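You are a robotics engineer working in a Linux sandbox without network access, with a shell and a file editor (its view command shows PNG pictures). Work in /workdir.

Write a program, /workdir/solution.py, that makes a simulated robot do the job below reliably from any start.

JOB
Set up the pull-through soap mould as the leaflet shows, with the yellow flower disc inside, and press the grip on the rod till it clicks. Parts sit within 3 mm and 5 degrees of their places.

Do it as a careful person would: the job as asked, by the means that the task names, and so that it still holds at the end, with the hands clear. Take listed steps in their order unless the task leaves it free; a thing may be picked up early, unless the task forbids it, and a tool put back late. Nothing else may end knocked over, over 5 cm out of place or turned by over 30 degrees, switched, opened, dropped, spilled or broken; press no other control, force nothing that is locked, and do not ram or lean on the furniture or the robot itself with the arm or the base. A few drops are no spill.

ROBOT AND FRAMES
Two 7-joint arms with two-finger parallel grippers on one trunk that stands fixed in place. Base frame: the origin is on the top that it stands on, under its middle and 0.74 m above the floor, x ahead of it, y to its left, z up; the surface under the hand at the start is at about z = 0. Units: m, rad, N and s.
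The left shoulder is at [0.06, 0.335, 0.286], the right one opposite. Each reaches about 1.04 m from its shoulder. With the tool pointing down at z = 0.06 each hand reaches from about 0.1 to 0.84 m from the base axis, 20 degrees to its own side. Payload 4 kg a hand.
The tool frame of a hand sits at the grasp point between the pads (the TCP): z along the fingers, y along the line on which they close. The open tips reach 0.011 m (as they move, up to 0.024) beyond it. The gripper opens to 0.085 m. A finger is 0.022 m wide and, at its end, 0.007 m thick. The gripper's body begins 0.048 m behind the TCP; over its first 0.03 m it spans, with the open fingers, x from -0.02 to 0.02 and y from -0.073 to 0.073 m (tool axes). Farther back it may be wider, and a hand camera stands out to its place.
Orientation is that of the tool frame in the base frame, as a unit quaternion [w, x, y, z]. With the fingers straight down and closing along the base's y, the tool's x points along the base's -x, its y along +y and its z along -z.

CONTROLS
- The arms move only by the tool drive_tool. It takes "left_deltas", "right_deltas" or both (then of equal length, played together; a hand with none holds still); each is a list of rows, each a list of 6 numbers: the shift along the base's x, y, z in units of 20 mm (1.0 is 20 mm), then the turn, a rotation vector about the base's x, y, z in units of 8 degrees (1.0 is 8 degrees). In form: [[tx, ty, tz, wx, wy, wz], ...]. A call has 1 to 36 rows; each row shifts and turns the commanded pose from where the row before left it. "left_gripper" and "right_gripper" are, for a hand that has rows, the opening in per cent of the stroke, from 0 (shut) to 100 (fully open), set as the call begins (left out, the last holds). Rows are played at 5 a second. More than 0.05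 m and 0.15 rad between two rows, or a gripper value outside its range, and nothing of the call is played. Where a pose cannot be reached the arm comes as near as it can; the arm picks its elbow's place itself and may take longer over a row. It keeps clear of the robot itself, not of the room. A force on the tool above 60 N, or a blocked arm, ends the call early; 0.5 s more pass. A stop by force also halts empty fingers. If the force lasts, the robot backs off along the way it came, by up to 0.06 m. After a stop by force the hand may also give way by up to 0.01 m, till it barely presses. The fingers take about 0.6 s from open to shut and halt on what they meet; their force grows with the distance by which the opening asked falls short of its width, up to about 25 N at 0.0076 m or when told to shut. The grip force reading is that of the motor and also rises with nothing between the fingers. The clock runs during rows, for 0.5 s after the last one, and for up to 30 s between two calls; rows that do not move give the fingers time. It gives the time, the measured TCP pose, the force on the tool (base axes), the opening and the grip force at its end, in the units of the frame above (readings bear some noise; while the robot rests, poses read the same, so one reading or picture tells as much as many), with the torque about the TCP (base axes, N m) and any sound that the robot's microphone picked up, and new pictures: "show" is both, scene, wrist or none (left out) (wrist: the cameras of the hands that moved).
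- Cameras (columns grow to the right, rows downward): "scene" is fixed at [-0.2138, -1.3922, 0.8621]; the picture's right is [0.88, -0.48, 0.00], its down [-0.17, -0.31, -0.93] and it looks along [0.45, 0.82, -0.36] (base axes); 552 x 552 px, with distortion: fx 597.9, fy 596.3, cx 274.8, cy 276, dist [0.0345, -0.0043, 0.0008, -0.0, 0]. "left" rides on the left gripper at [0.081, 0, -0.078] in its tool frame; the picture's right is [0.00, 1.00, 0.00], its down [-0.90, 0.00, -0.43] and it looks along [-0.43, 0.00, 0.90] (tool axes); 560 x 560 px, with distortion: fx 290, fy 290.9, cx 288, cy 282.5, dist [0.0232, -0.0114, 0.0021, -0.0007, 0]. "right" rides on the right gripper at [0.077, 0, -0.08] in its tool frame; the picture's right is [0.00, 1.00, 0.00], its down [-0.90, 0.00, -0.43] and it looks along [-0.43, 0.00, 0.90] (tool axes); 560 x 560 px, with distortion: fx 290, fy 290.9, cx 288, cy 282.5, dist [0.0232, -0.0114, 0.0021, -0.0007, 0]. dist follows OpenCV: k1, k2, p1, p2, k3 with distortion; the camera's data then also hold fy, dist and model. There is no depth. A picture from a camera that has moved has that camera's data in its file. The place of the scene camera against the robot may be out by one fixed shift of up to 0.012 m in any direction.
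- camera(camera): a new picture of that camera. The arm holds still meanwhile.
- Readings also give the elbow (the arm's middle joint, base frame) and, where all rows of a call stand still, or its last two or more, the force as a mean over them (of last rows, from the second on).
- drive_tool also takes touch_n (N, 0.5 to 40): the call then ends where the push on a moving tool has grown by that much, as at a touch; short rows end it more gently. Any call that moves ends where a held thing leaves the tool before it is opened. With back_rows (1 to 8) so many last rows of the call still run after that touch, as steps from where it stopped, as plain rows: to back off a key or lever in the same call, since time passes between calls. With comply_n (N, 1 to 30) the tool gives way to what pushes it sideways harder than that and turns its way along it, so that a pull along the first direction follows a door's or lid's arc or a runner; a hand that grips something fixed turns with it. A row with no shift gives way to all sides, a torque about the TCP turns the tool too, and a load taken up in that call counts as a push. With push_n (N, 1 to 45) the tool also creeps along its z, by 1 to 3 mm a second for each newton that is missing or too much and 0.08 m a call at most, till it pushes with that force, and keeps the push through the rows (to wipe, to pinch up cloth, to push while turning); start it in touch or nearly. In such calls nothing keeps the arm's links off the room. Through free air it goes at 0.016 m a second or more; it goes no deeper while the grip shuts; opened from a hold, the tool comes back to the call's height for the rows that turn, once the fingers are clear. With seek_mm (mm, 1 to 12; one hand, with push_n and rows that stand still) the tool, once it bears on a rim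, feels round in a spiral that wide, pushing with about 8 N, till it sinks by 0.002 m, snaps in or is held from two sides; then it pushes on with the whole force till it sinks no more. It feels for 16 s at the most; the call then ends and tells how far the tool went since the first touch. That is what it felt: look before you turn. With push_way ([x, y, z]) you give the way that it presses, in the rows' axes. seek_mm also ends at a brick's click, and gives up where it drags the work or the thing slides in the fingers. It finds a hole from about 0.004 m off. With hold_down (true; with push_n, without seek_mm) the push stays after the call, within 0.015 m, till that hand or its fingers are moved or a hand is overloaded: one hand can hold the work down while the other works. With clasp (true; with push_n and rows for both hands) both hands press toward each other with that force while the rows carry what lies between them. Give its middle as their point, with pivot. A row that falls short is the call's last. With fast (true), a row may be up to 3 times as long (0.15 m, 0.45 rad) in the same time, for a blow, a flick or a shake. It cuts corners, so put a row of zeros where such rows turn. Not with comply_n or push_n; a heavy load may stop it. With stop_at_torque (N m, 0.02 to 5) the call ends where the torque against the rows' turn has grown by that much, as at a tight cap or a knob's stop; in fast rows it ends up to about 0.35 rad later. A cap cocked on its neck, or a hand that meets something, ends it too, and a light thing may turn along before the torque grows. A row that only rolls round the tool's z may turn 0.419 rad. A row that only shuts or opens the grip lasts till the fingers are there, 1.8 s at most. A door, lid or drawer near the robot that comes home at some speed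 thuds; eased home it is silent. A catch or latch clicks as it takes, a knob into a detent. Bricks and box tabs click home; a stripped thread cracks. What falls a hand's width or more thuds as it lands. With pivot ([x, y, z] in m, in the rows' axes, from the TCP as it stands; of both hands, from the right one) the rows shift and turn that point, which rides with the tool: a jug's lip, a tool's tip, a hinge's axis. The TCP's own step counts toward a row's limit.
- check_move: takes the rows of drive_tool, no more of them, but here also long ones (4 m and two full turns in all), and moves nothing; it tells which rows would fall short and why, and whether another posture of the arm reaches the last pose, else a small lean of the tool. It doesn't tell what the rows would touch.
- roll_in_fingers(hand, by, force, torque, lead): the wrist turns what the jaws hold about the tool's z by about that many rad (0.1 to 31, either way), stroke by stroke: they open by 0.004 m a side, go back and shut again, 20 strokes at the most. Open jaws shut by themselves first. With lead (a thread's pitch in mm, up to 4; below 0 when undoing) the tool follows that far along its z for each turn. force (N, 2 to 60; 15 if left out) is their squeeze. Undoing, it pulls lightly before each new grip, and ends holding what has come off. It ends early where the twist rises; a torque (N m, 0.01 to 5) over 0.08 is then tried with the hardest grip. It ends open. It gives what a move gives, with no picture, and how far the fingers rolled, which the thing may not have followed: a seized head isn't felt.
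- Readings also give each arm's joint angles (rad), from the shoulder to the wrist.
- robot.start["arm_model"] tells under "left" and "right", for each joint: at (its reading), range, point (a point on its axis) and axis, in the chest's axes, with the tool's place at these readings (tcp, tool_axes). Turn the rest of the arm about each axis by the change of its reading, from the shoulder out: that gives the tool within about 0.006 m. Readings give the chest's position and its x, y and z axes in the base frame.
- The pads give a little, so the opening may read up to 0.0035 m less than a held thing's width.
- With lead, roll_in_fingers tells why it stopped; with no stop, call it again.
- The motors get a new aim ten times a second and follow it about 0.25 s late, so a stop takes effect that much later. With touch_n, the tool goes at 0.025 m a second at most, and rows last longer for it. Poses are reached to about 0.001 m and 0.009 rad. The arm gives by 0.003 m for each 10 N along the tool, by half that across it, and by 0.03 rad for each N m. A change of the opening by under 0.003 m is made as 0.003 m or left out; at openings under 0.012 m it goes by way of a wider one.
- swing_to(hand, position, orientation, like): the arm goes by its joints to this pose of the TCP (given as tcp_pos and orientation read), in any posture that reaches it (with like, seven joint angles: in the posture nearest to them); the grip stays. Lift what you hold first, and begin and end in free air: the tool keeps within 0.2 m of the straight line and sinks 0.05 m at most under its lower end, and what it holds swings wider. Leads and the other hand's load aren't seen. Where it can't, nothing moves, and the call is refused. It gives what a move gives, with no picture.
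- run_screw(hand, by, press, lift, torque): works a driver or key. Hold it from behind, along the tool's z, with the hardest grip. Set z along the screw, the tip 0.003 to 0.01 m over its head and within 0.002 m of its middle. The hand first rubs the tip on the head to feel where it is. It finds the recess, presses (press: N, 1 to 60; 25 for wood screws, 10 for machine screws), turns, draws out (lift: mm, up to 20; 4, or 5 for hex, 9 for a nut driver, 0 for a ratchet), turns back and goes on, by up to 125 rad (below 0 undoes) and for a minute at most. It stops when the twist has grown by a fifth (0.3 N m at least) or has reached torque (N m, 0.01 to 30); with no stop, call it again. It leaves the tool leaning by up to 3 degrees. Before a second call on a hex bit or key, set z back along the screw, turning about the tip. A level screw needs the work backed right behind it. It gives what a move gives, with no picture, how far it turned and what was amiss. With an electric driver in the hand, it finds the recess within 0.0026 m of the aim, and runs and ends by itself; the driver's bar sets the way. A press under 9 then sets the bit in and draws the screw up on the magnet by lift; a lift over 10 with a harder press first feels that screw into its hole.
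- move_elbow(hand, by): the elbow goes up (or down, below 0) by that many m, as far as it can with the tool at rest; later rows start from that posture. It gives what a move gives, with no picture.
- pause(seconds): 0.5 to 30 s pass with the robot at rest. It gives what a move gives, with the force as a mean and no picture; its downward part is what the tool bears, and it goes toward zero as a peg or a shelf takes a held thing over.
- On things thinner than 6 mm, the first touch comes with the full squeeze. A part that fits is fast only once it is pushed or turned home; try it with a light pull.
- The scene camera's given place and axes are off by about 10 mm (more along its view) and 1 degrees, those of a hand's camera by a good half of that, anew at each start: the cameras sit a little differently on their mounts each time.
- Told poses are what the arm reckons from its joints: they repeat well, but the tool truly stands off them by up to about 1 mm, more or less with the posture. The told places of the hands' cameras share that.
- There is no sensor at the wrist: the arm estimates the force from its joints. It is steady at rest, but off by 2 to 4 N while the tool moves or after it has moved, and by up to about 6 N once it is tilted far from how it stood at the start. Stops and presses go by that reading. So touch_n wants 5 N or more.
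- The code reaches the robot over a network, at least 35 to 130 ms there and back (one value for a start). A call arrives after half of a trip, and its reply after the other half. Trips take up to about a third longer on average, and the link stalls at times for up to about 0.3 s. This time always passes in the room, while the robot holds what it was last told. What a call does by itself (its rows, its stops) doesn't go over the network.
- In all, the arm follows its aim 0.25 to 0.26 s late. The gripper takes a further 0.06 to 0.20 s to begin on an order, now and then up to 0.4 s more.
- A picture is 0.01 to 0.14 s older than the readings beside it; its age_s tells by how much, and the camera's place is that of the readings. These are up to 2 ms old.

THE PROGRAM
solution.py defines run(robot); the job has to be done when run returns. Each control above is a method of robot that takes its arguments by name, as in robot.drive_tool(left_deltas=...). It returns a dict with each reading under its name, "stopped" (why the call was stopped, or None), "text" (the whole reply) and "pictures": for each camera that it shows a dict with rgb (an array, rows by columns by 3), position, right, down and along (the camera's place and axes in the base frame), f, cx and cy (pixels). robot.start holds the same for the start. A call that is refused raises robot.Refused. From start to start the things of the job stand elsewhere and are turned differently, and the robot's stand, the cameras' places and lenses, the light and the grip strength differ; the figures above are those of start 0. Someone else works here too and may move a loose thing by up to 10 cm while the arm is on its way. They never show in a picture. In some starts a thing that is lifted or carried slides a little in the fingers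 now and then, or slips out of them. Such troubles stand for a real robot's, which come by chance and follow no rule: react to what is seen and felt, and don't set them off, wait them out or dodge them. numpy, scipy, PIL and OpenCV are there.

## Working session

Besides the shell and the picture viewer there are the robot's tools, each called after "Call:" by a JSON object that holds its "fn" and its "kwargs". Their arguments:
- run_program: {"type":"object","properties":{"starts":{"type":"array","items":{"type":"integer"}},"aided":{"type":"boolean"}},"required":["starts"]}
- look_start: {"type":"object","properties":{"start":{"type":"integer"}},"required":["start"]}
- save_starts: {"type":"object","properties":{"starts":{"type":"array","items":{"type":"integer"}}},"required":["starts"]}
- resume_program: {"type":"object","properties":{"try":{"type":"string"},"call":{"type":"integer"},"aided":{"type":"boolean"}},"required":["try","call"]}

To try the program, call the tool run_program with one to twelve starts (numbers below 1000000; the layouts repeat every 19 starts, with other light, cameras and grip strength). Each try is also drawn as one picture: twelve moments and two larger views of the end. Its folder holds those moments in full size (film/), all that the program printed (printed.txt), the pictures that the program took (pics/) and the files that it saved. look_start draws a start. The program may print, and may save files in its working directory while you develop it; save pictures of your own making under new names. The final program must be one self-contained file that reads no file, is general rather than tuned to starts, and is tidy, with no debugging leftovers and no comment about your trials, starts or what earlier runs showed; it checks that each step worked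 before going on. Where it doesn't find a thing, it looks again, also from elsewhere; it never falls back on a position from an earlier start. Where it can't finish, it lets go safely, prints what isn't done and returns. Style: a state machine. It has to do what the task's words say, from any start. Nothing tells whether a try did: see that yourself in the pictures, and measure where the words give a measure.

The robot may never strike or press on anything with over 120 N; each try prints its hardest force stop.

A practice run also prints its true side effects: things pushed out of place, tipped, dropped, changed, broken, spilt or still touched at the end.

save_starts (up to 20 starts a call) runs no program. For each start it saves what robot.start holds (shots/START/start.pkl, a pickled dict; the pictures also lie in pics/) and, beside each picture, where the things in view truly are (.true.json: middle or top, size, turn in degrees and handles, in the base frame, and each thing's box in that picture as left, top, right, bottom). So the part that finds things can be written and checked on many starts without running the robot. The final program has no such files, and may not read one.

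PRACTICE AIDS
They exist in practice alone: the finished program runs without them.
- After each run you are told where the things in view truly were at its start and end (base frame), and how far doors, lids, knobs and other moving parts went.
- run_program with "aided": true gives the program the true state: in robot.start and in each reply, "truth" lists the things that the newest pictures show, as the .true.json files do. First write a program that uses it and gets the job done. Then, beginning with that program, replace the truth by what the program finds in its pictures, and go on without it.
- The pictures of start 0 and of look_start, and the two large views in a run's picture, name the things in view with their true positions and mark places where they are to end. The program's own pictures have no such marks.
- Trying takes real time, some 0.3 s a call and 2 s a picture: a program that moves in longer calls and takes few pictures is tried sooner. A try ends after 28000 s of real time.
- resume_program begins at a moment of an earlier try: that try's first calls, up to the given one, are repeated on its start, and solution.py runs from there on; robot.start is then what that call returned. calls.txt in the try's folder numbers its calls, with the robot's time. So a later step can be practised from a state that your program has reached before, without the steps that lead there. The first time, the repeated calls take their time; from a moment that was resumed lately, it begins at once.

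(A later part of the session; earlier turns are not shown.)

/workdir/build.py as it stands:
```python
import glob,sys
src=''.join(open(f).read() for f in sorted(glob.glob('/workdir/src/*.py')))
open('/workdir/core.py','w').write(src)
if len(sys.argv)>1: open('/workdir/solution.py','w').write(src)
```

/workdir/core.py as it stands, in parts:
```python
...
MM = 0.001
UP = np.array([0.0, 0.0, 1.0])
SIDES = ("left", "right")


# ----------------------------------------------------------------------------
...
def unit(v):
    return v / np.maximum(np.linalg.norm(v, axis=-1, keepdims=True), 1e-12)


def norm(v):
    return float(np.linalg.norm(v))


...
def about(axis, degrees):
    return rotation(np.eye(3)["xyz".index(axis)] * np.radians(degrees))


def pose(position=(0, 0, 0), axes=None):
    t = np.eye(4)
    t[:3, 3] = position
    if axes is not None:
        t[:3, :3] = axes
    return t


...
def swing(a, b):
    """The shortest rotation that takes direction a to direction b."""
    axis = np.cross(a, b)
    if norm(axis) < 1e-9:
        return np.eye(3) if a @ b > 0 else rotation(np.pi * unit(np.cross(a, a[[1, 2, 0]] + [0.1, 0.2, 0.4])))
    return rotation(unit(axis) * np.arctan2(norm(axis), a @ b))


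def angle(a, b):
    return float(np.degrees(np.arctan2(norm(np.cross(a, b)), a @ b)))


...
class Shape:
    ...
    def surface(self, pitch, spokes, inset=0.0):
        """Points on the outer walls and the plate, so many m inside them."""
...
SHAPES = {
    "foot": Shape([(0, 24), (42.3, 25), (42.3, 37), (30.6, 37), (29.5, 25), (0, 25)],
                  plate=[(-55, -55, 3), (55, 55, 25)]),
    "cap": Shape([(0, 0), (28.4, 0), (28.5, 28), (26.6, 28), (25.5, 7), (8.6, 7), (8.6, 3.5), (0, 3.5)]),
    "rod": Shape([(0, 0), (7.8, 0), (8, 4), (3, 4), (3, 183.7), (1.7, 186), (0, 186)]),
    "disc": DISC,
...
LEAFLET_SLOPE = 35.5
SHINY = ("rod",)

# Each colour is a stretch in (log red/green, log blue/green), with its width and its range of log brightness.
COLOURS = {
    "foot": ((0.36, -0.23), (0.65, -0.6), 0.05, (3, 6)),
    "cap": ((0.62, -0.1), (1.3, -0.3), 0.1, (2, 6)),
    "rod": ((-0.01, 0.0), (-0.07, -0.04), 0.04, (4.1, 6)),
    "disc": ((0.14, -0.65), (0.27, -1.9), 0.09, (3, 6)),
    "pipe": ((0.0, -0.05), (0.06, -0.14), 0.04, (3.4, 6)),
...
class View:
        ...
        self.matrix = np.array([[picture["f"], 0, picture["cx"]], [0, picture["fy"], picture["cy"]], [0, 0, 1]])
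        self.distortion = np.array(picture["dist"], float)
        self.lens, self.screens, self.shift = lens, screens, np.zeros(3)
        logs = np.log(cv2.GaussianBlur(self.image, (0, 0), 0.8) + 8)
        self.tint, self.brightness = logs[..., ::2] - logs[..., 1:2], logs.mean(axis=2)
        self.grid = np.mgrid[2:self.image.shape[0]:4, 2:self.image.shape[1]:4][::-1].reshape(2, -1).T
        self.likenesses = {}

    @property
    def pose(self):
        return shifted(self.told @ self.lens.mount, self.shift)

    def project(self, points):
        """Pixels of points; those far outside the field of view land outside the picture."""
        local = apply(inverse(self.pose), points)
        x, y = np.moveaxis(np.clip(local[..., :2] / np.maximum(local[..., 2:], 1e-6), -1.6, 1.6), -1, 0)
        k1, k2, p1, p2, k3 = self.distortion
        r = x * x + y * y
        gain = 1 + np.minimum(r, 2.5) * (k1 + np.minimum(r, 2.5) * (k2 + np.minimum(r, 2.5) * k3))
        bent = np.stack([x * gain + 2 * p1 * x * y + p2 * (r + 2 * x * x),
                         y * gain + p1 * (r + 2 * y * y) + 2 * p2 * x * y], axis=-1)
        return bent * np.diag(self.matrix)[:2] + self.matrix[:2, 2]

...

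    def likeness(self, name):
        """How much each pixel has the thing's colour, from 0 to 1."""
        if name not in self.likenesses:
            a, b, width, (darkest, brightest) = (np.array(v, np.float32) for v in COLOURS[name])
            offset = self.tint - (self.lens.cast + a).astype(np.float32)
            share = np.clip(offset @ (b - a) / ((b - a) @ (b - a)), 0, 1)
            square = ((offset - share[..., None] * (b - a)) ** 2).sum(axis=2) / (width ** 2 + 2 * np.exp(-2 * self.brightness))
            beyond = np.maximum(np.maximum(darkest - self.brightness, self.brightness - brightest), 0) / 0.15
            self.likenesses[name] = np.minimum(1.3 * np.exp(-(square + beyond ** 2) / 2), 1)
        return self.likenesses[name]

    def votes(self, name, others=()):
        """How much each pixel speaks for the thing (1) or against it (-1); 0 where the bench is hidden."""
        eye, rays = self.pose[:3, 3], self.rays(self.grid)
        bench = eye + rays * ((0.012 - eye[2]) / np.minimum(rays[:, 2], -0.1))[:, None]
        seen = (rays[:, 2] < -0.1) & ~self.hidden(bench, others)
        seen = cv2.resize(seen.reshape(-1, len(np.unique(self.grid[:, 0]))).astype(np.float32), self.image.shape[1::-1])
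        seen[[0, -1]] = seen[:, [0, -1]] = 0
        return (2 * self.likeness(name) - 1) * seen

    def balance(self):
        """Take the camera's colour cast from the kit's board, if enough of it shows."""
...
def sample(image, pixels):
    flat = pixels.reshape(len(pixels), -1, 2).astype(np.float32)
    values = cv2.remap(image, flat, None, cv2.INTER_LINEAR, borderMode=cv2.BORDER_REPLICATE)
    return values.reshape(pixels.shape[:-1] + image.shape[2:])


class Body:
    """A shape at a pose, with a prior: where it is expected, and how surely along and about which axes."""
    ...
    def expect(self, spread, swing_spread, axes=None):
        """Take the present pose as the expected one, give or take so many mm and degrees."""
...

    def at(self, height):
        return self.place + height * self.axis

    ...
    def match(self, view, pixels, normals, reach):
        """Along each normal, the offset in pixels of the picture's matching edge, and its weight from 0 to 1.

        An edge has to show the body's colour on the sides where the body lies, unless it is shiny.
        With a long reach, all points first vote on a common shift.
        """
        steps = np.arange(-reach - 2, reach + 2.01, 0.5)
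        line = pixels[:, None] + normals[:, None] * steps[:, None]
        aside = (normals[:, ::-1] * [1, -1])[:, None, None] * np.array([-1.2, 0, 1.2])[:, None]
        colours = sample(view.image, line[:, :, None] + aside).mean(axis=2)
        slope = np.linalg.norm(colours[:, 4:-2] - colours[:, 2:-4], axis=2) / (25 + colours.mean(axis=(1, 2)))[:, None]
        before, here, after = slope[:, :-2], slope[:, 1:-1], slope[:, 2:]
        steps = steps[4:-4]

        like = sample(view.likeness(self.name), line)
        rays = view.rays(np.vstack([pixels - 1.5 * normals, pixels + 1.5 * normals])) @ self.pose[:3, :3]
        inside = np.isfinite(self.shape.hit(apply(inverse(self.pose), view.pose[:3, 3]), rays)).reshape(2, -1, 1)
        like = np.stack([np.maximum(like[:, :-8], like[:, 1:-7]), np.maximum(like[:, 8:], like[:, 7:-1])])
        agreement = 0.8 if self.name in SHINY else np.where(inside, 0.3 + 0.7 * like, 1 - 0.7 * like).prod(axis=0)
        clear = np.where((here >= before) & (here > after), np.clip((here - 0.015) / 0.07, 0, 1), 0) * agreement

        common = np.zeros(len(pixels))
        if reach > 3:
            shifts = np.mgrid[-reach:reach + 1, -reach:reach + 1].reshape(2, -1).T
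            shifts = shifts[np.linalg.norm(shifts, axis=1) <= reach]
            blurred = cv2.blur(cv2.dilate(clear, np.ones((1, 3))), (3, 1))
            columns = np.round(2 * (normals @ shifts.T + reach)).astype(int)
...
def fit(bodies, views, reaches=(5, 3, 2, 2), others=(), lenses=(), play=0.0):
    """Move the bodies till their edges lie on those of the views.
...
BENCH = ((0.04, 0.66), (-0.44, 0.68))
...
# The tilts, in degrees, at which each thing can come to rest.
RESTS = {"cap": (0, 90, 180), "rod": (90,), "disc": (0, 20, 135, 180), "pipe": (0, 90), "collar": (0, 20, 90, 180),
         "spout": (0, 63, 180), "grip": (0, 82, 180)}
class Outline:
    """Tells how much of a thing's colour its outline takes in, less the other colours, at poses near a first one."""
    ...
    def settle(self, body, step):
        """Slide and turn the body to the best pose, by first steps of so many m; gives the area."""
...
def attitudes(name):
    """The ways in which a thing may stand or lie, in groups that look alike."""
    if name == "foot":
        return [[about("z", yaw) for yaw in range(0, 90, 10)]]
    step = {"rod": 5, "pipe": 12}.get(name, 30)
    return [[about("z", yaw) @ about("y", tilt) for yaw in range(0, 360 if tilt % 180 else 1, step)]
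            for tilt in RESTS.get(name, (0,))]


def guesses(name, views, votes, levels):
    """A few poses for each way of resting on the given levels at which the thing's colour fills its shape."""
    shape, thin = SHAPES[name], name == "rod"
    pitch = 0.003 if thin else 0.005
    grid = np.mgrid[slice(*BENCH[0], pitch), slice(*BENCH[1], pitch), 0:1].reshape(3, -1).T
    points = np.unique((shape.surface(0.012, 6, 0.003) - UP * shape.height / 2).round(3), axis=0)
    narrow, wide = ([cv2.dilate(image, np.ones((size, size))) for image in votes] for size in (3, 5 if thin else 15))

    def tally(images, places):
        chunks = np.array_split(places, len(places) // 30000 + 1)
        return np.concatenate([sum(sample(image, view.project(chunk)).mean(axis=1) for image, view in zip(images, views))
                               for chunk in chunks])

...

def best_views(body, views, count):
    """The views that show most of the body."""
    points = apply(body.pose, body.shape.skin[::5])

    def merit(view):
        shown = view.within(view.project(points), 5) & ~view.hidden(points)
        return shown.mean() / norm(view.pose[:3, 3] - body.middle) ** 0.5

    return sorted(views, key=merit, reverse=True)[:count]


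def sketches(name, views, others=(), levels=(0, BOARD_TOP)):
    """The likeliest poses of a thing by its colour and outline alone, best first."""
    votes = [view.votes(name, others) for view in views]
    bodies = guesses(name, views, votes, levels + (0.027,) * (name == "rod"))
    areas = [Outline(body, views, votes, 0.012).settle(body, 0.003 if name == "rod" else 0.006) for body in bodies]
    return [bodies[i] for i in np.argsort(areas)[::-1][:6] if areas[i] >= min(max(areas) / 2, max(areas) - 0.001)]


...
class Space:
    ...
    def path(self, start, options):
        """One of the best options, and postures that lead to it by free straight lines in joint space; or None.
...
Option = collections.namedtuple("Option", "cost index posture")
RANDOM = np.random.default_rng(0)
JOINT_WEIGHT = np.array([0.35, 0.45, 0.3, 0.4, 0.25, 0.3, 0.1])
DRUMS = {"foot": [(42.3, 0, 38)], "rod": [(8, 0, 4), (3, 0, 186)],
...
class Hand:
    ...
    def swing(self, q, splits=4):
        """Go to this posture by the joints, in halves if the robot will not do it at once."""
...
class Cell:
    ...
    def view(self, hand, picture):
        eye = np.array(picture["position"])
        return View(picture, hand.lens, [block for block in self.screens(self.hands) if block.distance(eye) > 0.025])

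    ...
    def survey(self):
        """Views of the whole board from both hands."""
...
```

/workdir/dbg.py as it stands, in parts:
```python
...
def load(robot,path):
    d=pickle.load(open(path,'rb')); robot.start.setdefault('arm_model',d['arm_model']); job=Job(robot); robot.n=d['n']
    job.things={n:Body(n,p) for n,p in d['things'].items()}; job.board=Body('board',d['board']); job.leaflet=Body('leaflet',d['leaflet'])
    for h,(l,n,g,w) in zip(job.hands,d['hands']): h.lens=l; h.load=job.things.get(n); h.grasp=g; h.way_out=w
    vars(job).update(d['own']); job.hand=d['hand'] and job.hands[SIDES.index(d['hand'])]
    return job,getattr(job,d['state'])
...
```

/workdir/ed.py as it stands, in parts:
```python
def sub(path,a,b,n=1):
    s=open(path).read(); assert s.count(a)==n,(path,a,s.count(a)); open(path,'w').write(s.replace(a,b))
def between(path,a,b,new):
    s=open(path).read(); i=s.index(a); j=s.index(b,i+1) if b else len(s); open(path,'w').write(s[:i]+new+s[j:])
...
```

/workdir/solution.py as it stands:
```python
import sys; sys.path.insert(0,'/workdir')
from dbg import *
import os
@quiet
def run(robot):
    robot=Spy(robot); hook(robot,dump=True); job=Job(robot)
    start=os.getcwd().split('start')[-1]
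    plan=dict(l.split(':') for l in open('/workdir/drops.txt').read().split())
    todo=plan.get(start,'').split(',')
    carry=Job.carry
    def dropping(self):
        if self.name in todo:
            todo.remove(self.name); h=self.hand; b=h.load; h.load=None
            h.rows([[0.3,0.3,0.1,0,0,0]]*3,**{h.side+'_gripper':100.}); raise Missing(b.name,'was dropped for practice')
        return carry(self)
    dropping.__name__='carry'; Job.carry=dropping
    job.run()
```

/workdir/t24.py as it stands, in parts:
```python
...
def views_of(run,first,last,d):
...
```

```bash
cd /workdir && python3 - <<'E'
import cv2,numpy as np,glob,os
def pick(run,ns):
    out=[]
    for n in ns:
        f=glob.glob(f'runs/{run}/pics/{n:03d}_*.png')[0]; im=cv2.imread(f); cv2.putText(im,os.path.basename(f),(5,15),0,0.5,(255,255,255)); out.append(im)
    return out
a=pick('028_start63',[111,114,116])+pick('028_start63',[172,174,177])
b=pick('028_start68',[193,195,198])
cv2.imwrite('v/a.png',np.vstack([np.hstack(a[:3]),np.hstack(a[3:]),np.hstack(b)]))
E
grep -n "camera" runs/028_start63/calls.txt | sed -n 1,45p | tr '\n' ';'
```

```text
5:5 8.1 s camera;7:7 13.3 s camera;9:9 18.8 s camera;11:11 21.4 s camera;14:14 26.4 s camera;16:16 32.0 s camera;18:18 37.6 s camera;20:20 40.1 s camera;26:26 71.3 s camera;28:28 73.8 s camera;30:30 75.6 s camera;37:37 93.1 s camera;41:41 99.5 s camera;42:42 99.6 s camera;70:70 140.7 s camera;72:72 149.8 s camera;75:75 159.2 s camera;77:77 161.6 s camera;79:79 163.4 s camera;89:89 178.4 s camera;91:91 192.7 s camera;93:93 196.8 s camera;96:96 203.8 s camera;98:98 206.2 s camera;100:100 208.1 s camera;108:108 226.9 s camera;111:111 231.4 s camera;112:112 231.5 s camera;123:123 261.0 s camera;125:125 271.7 s camera;132:132 287.0 s camera;135:135 297.9 s camera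;141:141 313.6 s camera;143:143 326.6 s camera;145:145 332.1 s camera;149:149 348.8 s camera;152:152 354.9 s camera;155:155 360.2 s camera;158:158 377.9 s camera;161:161 392.2 s camera;164:164 398.8 s camera;168:168 410.8 s camera;170:170 415.9 s camera;172:172 421.1 s camera;175:175 431.2 s camera;
```

View /workdir/v/a.png

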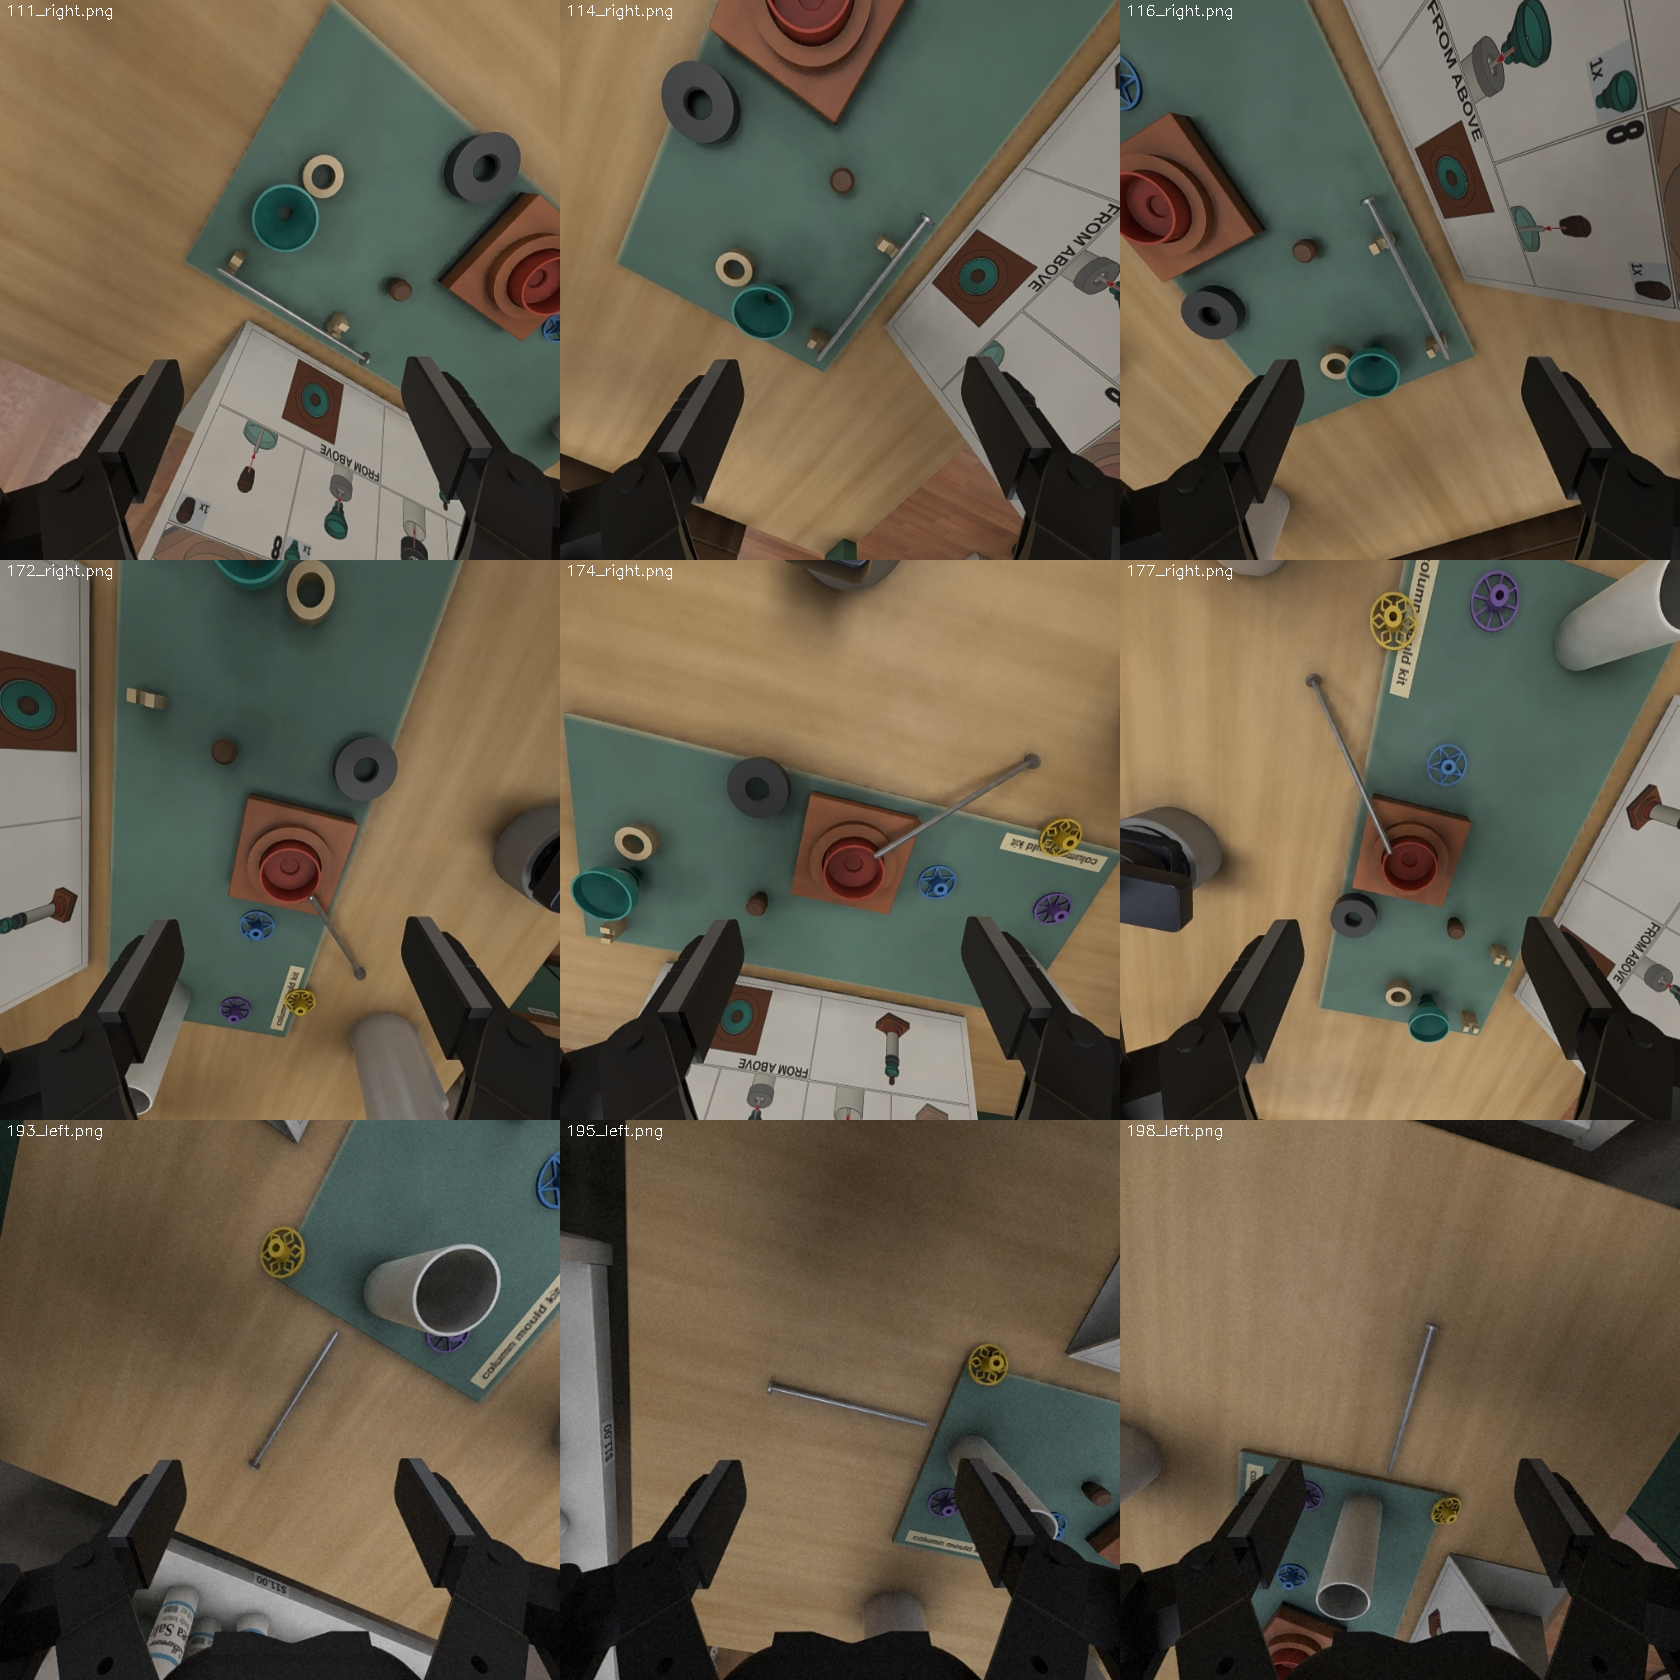

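```bash
cd /workdir && export OMP_NUM_THREADS=1 OPENBLAS_NUM_THREADS=1 && cat > t27.py <<'E'
from t24 import *
def get(run,ns):
    d=pickle.load(open(sorted(glob.glob(f'runs/{run}/s0*.pkl'))[-1],'rb'))
    return d,[views_of('runs/'+run,n,n,d)[0] for n in ns]
def bar(v):
    sat=np.linalg.norm(v.tint-v.lens.cast.astype(np.float32),axis=2)
    around=cv2.morphologyEx(sat,cv2.MORPH_CLOSE,cv2.getStructuringElement(cv2.MORPH_ELLIPSE,(15,15)))
    return np.clip(((around-sat)/(around+0.15)-0.15)/0.2,0,1)
if __name__=='__main__':
    vs=get('028_start63',[111,114,116,172,174,177])[1]+get('028_start68',[193,195,198])[1]
    ims=[(255*bar(v)).astype(np.uint8) for v in vs]
    cv2.imwrite('v/a.png',np.vstack([np.hstack(ims[i:i+3]) for i in (0,3,6)]))
    print([v.lens.cast for v in vs])
E
python3 t27.py
```

```text
[array([ 0.002, -0.001]), array([ 0.002, -0.001]), array([ 0.002, -0.001]), array([ 0.002, -0.001]), array([ 0.002, -0.001]), array([ 0.002, -0.001]), array([-0.02 ,  0.072]), array([-0.02 ,  0.072]), array([-0.02 ,  0.072])]
```

View /workdir/v/a.png

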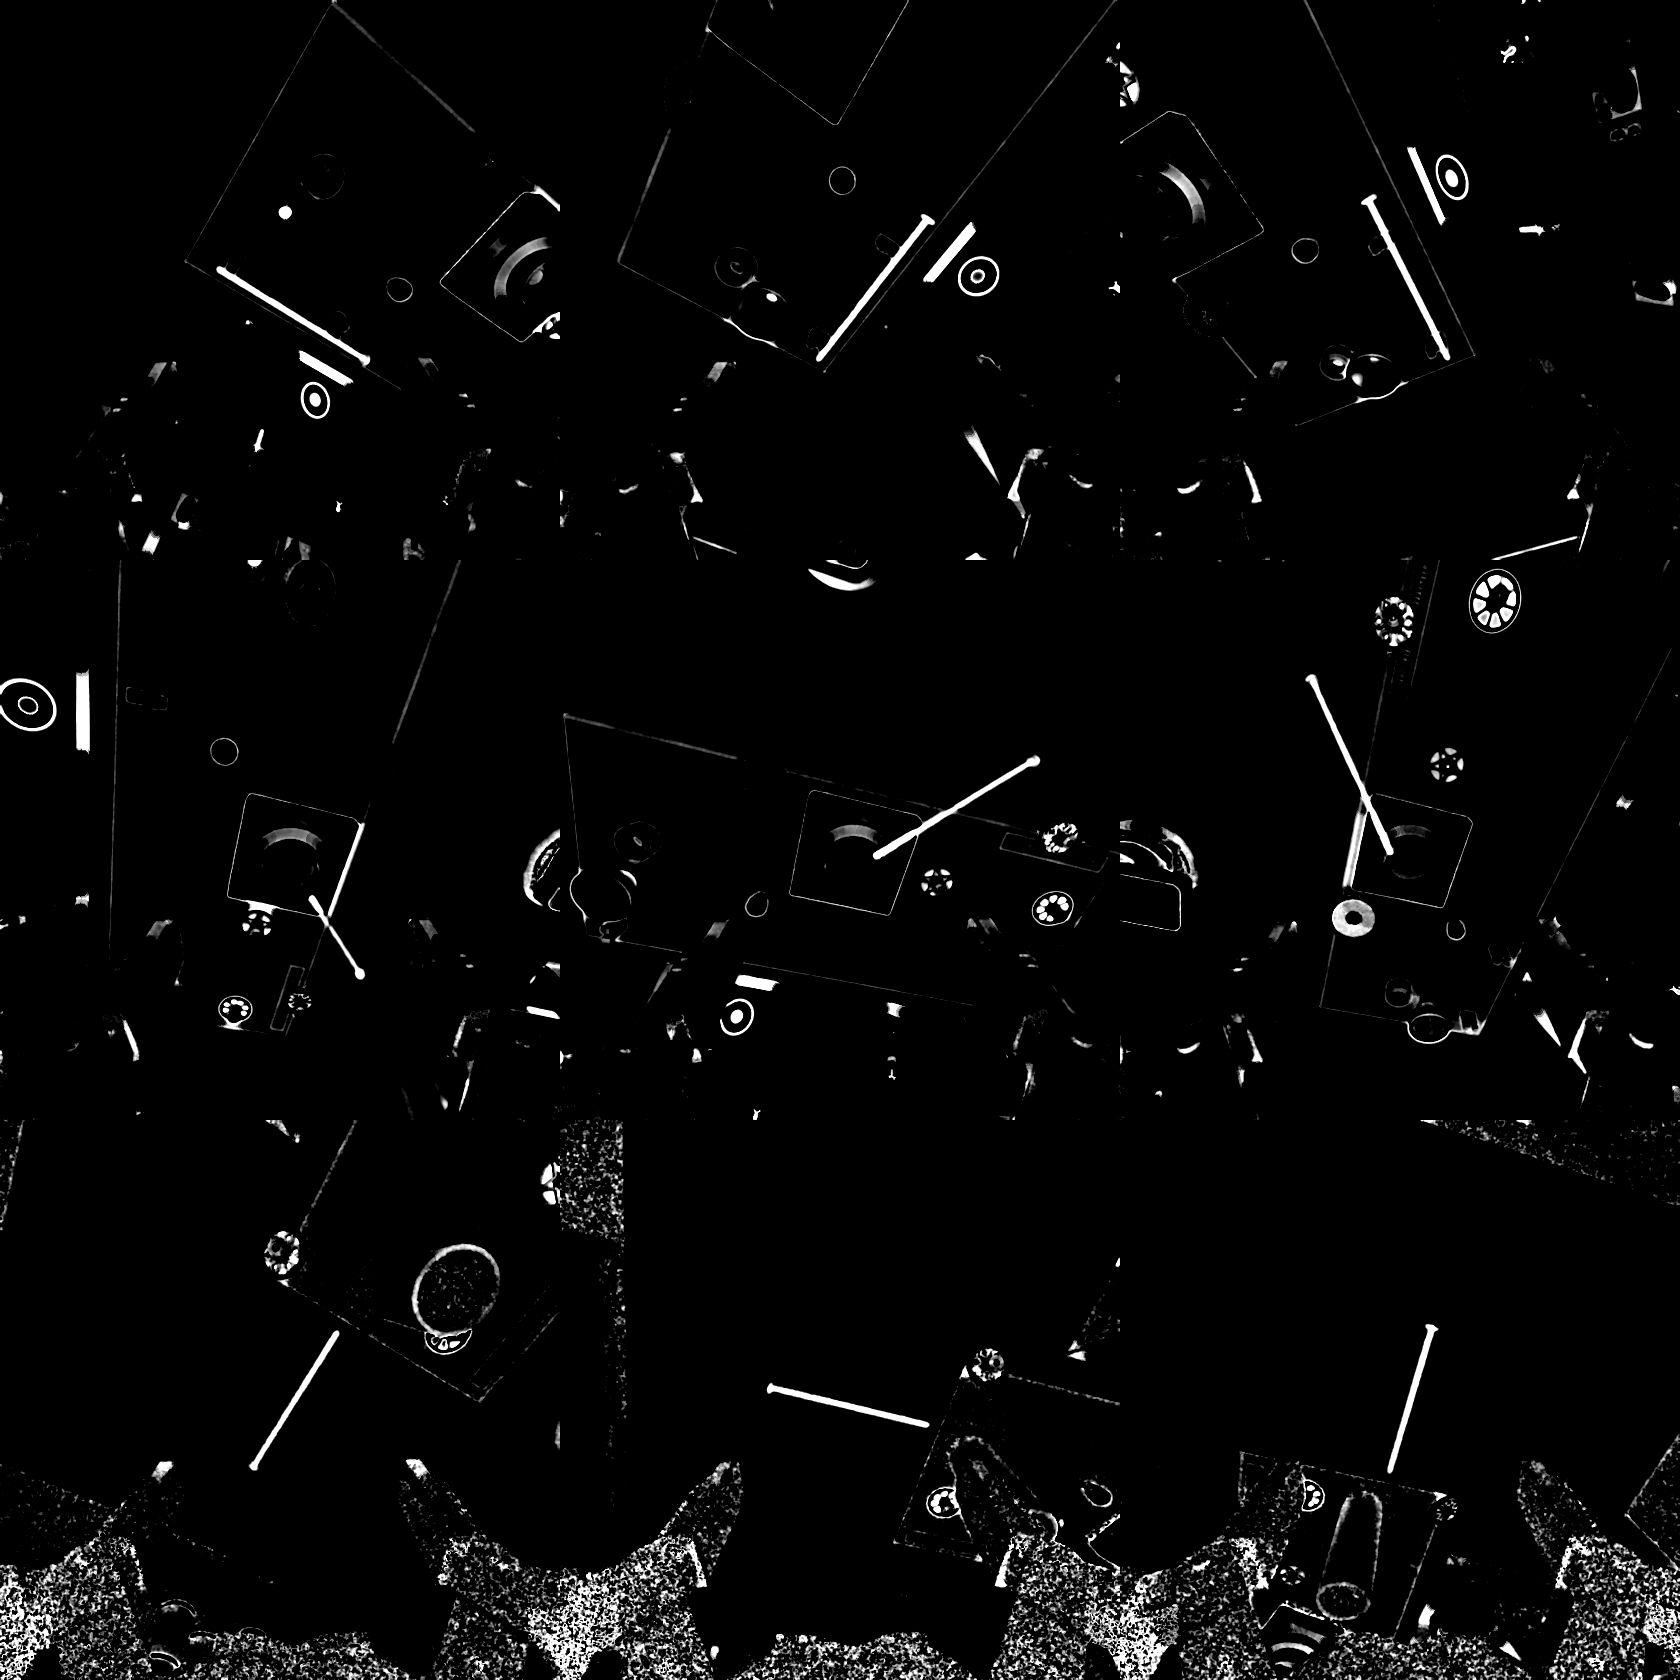

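```bash
cd /workdir && export OMP_NUM_THREADS=1 OPENBLAS_NUM_THREADS=1 && cp -r src src_028 && cat ed.py && python3 - <<'E'
from ed import *
sub(B,'''    "rod": ((-0.01, 0.0), (-0.07, -0.04), 0.04, (4.1, 6)),
''','')
sub(B,'SHINY = ("rod",)\n','')
between(C,'    def likeness(self, name):','    def votes(self','''    def likeness(self, name):
        """How much each pixel looks like the thing, from 0 to 1."""
        if name not in self.likenesses:
            self.likenesses[name] = self.streaks() if name == "rod" else self.coloured(*COLOURS[name])
        return self.likenesses[name]

    def coloured(self, a, b, width, brightnesses):
        a, b = np.float32(a), np.float32(b)
        offset = self.tint - np.float32(self.lens.cast + a)
        share = np.clip(offset @ (b - a) / ((b - a) @ (b - a)), 0, 1)
        square = ((offset - share[..., None] * (b - a)) ** 2).sum(axis=2) / (width ** 2 + 2 * np.exp(-2 * self.brightness))
        beyond = (self.brightness - np.clip(self.brightness, *brightnesses)) / 0.15
        return np.minimum(1.3 * np.exp(-(square + beyond ** 2) / 2), 1)

    def streaks(self):
        """Thin stripes that are greyer than both their sides; that is how bright steel shows."""
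        colour = np.linalg.norm(self.tint - np.float32(self.lens.cast), axis=2)
        around = cv2.morphologyEx(colour, cv2.MORPH_CLOSE, cv2.getStructuringElement(cv2.MORPH_ELLIPSE, (15, 15)))
        return np.clip(((around - colour) / (around + 0.15) - 0.15) / 0.2, 0, 1) * (self.brightness > 3)

''')
sub(C,'unless it is shiny.','unless it is the shiny rod.')
sub(C,'0.8 if self.name in SHINY else','0.8 if self.name == "rod" else')
sub(C,'''    def at(self, height):
''','''    @property
    def reversed(self):
        """The pose with the ends changed round."""
        return self.pose @ pose(UP * self.shape.height, about("x", 180))

    def at(self, height):
''')
sub(D,'''RESTS = {"cap": (0, 90, 180), "rod": (90,), "disc"''','''RESTS = {"cap": (0, 90, 180), "disc"''')
sub(D,'''    step = {"rod": 5, "pipe": 12}.get(name, 30)
''','''    step = 12 if name == "pipe" else 30
''')
between(D,'def guesses(','def best_views(','''def tally(views, images, places):
    """For each row of places, the mean of each view's image there, summed over the views."""
    chunks = np.array_split(places, len(places) // 30000 + 1)
    return np.concatenate([sum(sample(image, view.project(chunk)).mean(axis=1) for image, view in zip(images, views))
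                           for chunk in chunks])


def spread(images, size):
    return [cv2.dilate(image, np.ones((size, size))) for image in images]


def guesses(name, views, votes, levels):
    """A few poses for each way of resting on the given levels at which the thing's colour fills its shape."""
    shape = SHAPES[name]
    grid = np.mgrid[slice(*BENCH[0], 0.005), slice(*BENCH[1], 0.005), 0:1].reshape(3, -1).T
    points = np.unique((shape.surface(0.012, 6, 0.003) - UP * shape.height / 2).round(3), axis=0)
    narrow, wide, found = spread(votes, 3), spread(votes, 15), []
    for group in attitudes(name):
        resting = -((shape.skin - UP * shape.height / 2) @ group[0].T)[:, 2].min() + 0.004 * (name == "foot")
        middles = np.vstack([grid + UP * (resting + level) for level in levels])
        strength = tally(views, wide, middles[:, None])
        likely = np.argsort(-strength)[:900]
        middles = middles[likely[strength[likely] > 0]]
        if not len(middles):
            continue
        scores = np.array([tally(views, narrow, middles[:, None] + points @ axes.T) for axes in group])
        for _ in range(2):
            turn, place = np.unravel_index(scores.argmax(), scores.shape)
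            if scores[turn, place] < -0.4 * len(views):
                break
            found.append(Body(name, pose(middles[place] - group[turn][:, 2] * shape.height / 2, group[turn])))
            near = np.linalg.norm(middles - middles[place], axis=1) < max(0.02, shape.height / 4)
            alike = np.array([axes[:, 2] @ group[turn][:, 2] > 0.5 for axes in group])
            scores[np.ix_(alike, near)] = -np.inf
    return found


def rod_guesses(views, votes):
    """Poses, lying or leaning and either way round, at which the rod would follow a streak in all views."""
    half = SHAPES["rod"].height / 2
    grid = np.mgrid[slice(*BENCH[0], 0.004), slice(*BENCH[1], 0.004), 0.003:0.08:0.004].reshape(3, -1).T
    likely = grid[np.argsort(-tally(views, spread(votes, 3), grid[:, None]))[:1000]]
    middles, aims = RANDOM.choice(likely, (2, 30000)) + RANDOM.normal(0, MM, (2, 30000, 3))
    axes, found = unit(aims - middles), []
    lines = middles[:, None] + axes[:, None] * np.linspace(-half, half, 30)[:, None]
    scores = np.where(lines[..., 2].min(axis=1) > -0.003, tally(views, votes, lines), -np.inf)
    while scores.max() > 0 and len(found) < 6:
        middle, axis = middles[scores.argmax()], axes[scores.argmax()]
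        found += [Body("rod", pose(middle - half * way, swing(UP, way))) for way in (axis, -axis)]
        scores[np.linalg.norm(np.cross(middles - middle, axis), axis=1) < 0.01] = -np.inf
    return found


''')
sub(D,'''    bodies = guesses(name, views, votes, levels + (0.027,) * (name == "rod"))
''','''    bodies = rod_guesses(views, votes) if name == "rod" else guesses(name, views, votes, levels)
''')
sub(E,'RANDOM = np.random.default_rng(0)\n','')
sub(A,'SIDES = ("left", "right")\n','SIDES = ("left", "right")\nRANDOM = np.random.default_rng(0)\n')
E
python3 build.py && cat > t28.py <<'E'
from t27 import *
import time
def trial(a):
    run,ns,ref=a
    if ns is None: d,views=survey('runs/'+run); ref=Body('rod',d['things']['rod'])
    else:
        d,views=get(run,ns); ref=None
    others=[Body(n,p) for n,p in d['things'].items() if n!='rod']
    t0=time.time(); votes=[v.votes('rod',others) for v in views]; bodies=rod_guesses(views,votes); t1=time.time()
    s='%s %s  %.1fs'%(run,ns,t1-t0)
    for b in bodies:
        ar=Outline(b,views,votes,0.012).settle(b,0.003)
        fit([b.expect((12,12,5),(15,15,15))],best_views(b,views,4),(7,5,3,2,2),others,play=MM)
        s+='\n    area %.0f supp %.2f/%d ev %.0f mid %s axis %s low %.0f'%(ar*1e6,b.support,b.seen,b.evidence,b.middle,b.axis,b.lowest*1000)
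        if ref: s+=' d %.1f ang %.0f'%(1000*norm(b.middle-ref.middle),angle(b.axis,ref.axis))
    return s+'  %.1fs'%(time.time()-t1)
if __name__=='__main__':
    from multiprocessing import Pool
    jobs=[('028_start63',[111,114,116],0),('028_start63',[172,174,177],0),('028_start68',[193,195,198],0),('028_start68',[161,163,166],0),('028_start68',[206,209,212,215,217],0)]+[('028_start%d'%s,None,0) for s in (58,63,68,70,75)]
    for o in Pool(2).imap(trial,jobs): print(o,flush=True)
E
python3 t28.py
```

```text
def sub(path,a,b,n=1):
    s=open(path).read(); assert s.count(a)==n,(path,a,s.count(a)); open(path,'w').write(s.replace(a,b))
def between(path,a,b,new):
    s=open(path).read(); i=s.index(a); j=s.index(b,i+1) if b else len(s); open(path,'w').write(s[:i]+new+s[j:])
A,B,C,D,E,F,G,H=('/workdir/src/'+n+'.py' for n in('a_base','b_shapes','c_fit','d_find','e_plan','f_hand','g_cell','h_job'))
028_start63 [111, 114, 116]  0.6s
    area 2799 supp 0.42/455 ev 77 mid [ 0.433 -0.092  0.039] axis [-0.012 -1.     0.013] low 29
    area 2588 supp 0.35/463 ev 47 mid [ 0.435 -0.084  0.043] axis [ 0.01   0.999 -0.032] low 37
    area 1260 supp 0.41/456 ev 73 mid [ 0.434 -0.092  0.045] axis [ 0.    -1.    -0.027] low 39
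    area 1115 supp 0.37/473 ev 57 mid [ 0.433 -0.093  0.047] axis [0.002 1.    0.012] low 38
    area 1310 supp 0.31/461 ev 28 mid [ 0.434 -0.104  0.034] axis [-0.068  0.975  0.213] low 7
    area 1542 supp 0.35/440 ev 45 mid [ 0.436 -0.093  0.034] axis [ 0.059 -0.978 -0.199] low 13  1.5s
028_start63 [172, 174, 177]  0.6s
    area 1562 supp 0.49/410 ev 99 mid [0.191 0.15  0.039] axis [-0.597  0.725 -0.343] low 5
    area 1538 supp 0.57/441 ev 140 mid [0.19  0.151 0.038] axis [ 0.61  -0.725  0.319] low 1
    area 1393 supp 0.40/393 ev 60 mid [0.175 0.169 0.03 ] axis [-0.628  0.729 -0.272] low 3
    area 901 supp 0.51/427 ev 109 mid [0.191 0.151 0.035] axis [ 0.621 -0.728  0.291] low 0
    area 48 supp 0.33/460 ev 39 mid [0.218 0.112 0.071] axis [-0.471  0.677 -0.566] low 17
    area -4 supp 0.34/495 ev 42 mid [0.222 0.109 0.068] axis [ 0.481 -0.676  0.558] low 10  1.4s
028_start68 [193, 195, 198]  0.4s
    area 2811 supp 0.47/412 ev 91 mid [0.383 0.48  0.005] axis [0.003 1.    0.023] low -5
    area 2913 supp 0.48/412 ev 94 mid [0.38  0.48  0.002] axis [-0.01  -1.    -0.024] low -3
    area 1968 supp 0.48/419 ev 98 mid [0.383 0.481 0.006] axis [0.018 0.998 0.067] low -8
    area 2085 supp 0.49/410 ev 100 mid [0.382 0.479 0.006] axis [-0.024 -0.996 -0.091] low -6
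    area 194 supp 0.37/355 ev 43 mid [0.38  0.411 0.01 ] axis [ 0.003  0.991 -0.131] low -5
    area 239 supp 0.35/365 ev 38 mid [0.38  0.413 0.008] axis [-0.003 -0.998  0.067] low -6  1.6s
028_start68 [161, 163, 166]  0.5s
    area 164 supp 0.37/419 ev 49 mid [ 0.328 -0.115  0.007] axis [-0.472  0.881  0.028] low -4
    area 334 supp 0.37/392 ev 49 mid [ 0.328 -0.117  0.006] axis [ 0.469 -0.882 -0.04 ] low -0
    area -647 supp 0.11/301 ev -42 mid [0.284 0.081 0.07 ] axis [-0.107  0.767 -0.632] low 9
    area -473 supp 0.15/281 ev -28 mid [0.294 0.091 0.075] axis [-0.012 -0.795  0.606] low 13
    area -408 supp 0.13/272 ev -33 mid [0.302 0.093 0.067] axis [ 0.111  0.806 -0.582] low 11
    area 2 supp 0.19/373 ev -21 mid [0.283 0.095 0.069] axis [ 0.173 -0.791  0.587] low 8  1.2s
028_start68 [206, 209, 212, 215, 217]  0.7s
    area 2152 supp 0.51/266 ev 68 mid [0.38  0.48  0.004] axis [-0.014 -0.999 -0.03 ] low -2
    area 2056 supp 0.46/274 ev 58 mid [0.38  0.48  0.003] axis [0.007 1.    0.01 ] low -6
    area 796 supp 0.44/276 ev 53 mid [0.385 0.479 0.014] axis [ 0.025 -0.999  0.037] low 2
    area 673 supp 0.45/284 ev 58 mid [0.385 0.488 0.013] axis [-0.022  0.999 -0.037] low 7
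    area -130 supp 0.30/143 ev 7 mid [0.336 0.357 0.067] axis [-0.538 -0.414 -0.734] low -3
    area -88 supp 0.34/164 ev 15 mid [0.333 0.36  0.068] axis [0.534 0.41  0.74 ] low -6  0.9s
028_start58 None  1.1s
    area 6994 supp 0.45/535 ev 108 mid [ 0.383 -0.039  0.031] axis [-0.028  0.999  0.022] low 21 d 1.9 ang 178
    area 7188 supp 0.48/534 ev 122 mid [ 0.382 -0.041  0.035] axis [ 0.03  -0.999 -0.031] low 29 d 2.4 ang 2
    area 4882 supp 0.40/525 ev 78 mid [ 0.386 -0.04   0.021] axis [-0.062  0.985  0.161] low -2 d 12.6 ang 170
    area 4969 supp 0.41/510 ev 79 mid [ 0.386 -0.041  0.022] axis [ 0.061 -0.988 -0.145] low 6 d 11.3 ang 9
    area 4154 supp 0.39/543 ev 76 mid [ 0.381 -0.039  0.039] axis [-0.008  0.998 -0.066] low 30 d 6.0 ang 177
    area 4764 supp 0.45/536 ev 105 mid [ 0.382 -0.04   0.033] axis [ 0.02  -1.     0.012] low 24 d 0.8 ang 0  3.1s
028_start63 None  1.1s
    area 6979 supp 0.44/541 ev 102 mid [ 0.425 -0.107  0.033] axis [ 0.008 -1.    -0.005] low 25 d 0.6 ang 1
    area 6799 supp 0.39/540 ev 74 mid [ 0.426 -0.106  0.032] axis [-0.013  1.     0.018] low 22 d 2.1 ang 179
    area 4250 supp 0.40/530 ev 80 mid [ 0.429 -0.107  0.023] axis [-0.05   0.987  0.155] low 1 d 10.7 ang 170
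    area 4227 supp 0.37/515 ev 61 mid [ 0.429 -0.107  0.023] axis [ 0.045 -0.991 -0.126] low 9 d 10.4 ang 8
    area 2992 supp 0.31/514 ev 32 mid [ 0.424 -0.126  0.035] axis [ 0.025  0.993 -0.115] low 22 d 18.7 ang 173
    area 3799 supp 0.35/548 ev 56 mid [ 0.423 -0.111  0.04 ] axis [-0.022 -0.995  0.093] low 24 d 8.0 ang 5  3.4s
028_start68 None  1.1s
    area 6746 supp 0.42/533 ev 89 mid [ 0.424 -0.093  0.034] axis [ 0.016 -0.999 -0.039] low 27 d 2.3 ang 3
    area 6474 supp 0.39/531 ev 72 mid [ 0.425 -0.091  0.032] axis [-0.012  0.999  0.03 ] low 22 d 1.9 ang 178
    area 4295 supp 0.44/522 ev 100 mid [ 0.426 -0.093  0.028] axis [-0.012 -0.999  0.041] low 16 d 3.9 ang 2
    area 4732 supp 0.40/527 ev 81 mid [ 0.426 -0.091  0.029] axis [ 0.004  1.    -0.02 ] low 22 d 3.9 ang 179
    area 2410 supp 0.37/529 ev 66 mid [ 0.423 -0.1    0.04 ] axis [-0.002  1.     0.   ] low 32 d 10.9 ang 180
    area 3503 supp 0.40/544 ev 80 mid [ 0.421 -0.091  0.041] axis [-0.001 -1.     0.009] low 32 d 10.3 ang 0  3.6s
028_start70 None  1.1s
    area 6509 supp 0.46/530 ev 111 mid [ 0.431 -0.04   0.028] axis [-0.056  0.995  0.083] low 13 d 4.7 ang 174
    area 6701 supp 0.46/532 ev 109 mid [ 0.431 -0.041  0.033] axis [ 0.044 -0.997 -0.058] low 25 d 1.5 ang 4
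    area 4945 supp 0.43/537 ev 98 mid [ 0.429 -0.039  0.034] axis [-0.016  0.999 -0.047] low 27 d 2.3 ang 178
    area 5394 supp 0.44/543 ev 100 mid [ 0.428 -0.041  0.039] axis [ 0.03  -1.     0.009] low 30 d 6.2 ang 0
    area 3896 supp 0.42/511 ev 89 mid [ 0.435 -0.058  0.025] axis [ 0.009 -0.998  0.059] low 11 d 19.9 ang 3
    area 4352 supp 0.45/525 ev 104 mid [ 0.433 -0.048  0.025] axis [-0.021  0.999 -0.037] low 19 d 11.1 ang 178  4.1s
028_start75 None  1.1s
    area 6819 supp 0.43/543 ev 95 mid [0.424 0.006 0.029] axis [ 0.025 -0.996 -0.086] low 18 d 4.3 ang 6
    area 6767 supp 0.41/542 ev 88 mid [0.426 0.007 0.029] axis [-0.019  0.998  0.065] low 15 d 4.5 ang 176
    area 4363 supp 0.39/566 ev 79 mid [0.425 0.009 0.037] axis [ 0.012  0.999 -0.047] low 29 d 3.9 ang 178
    area 4729 supp 0.39/579 ev 80 mid [0.42  0.005 0.045] axis [-0.014 -0.999  0.042] low 33 d 12.6 ang 2
    area 3737 supp 0.42/535 ev 92 mid [0.429 0.007 0.023] axis [-0.009  1.     0.021] low 13 d 10.7 ang 178
    area 3871 supp 0.45/516 ev 105 mid [ 0.428 -0.007  0.019] axis [ 0.006 -1.    -0.021] low 12 d 20.4 ang 2  3.8s
```

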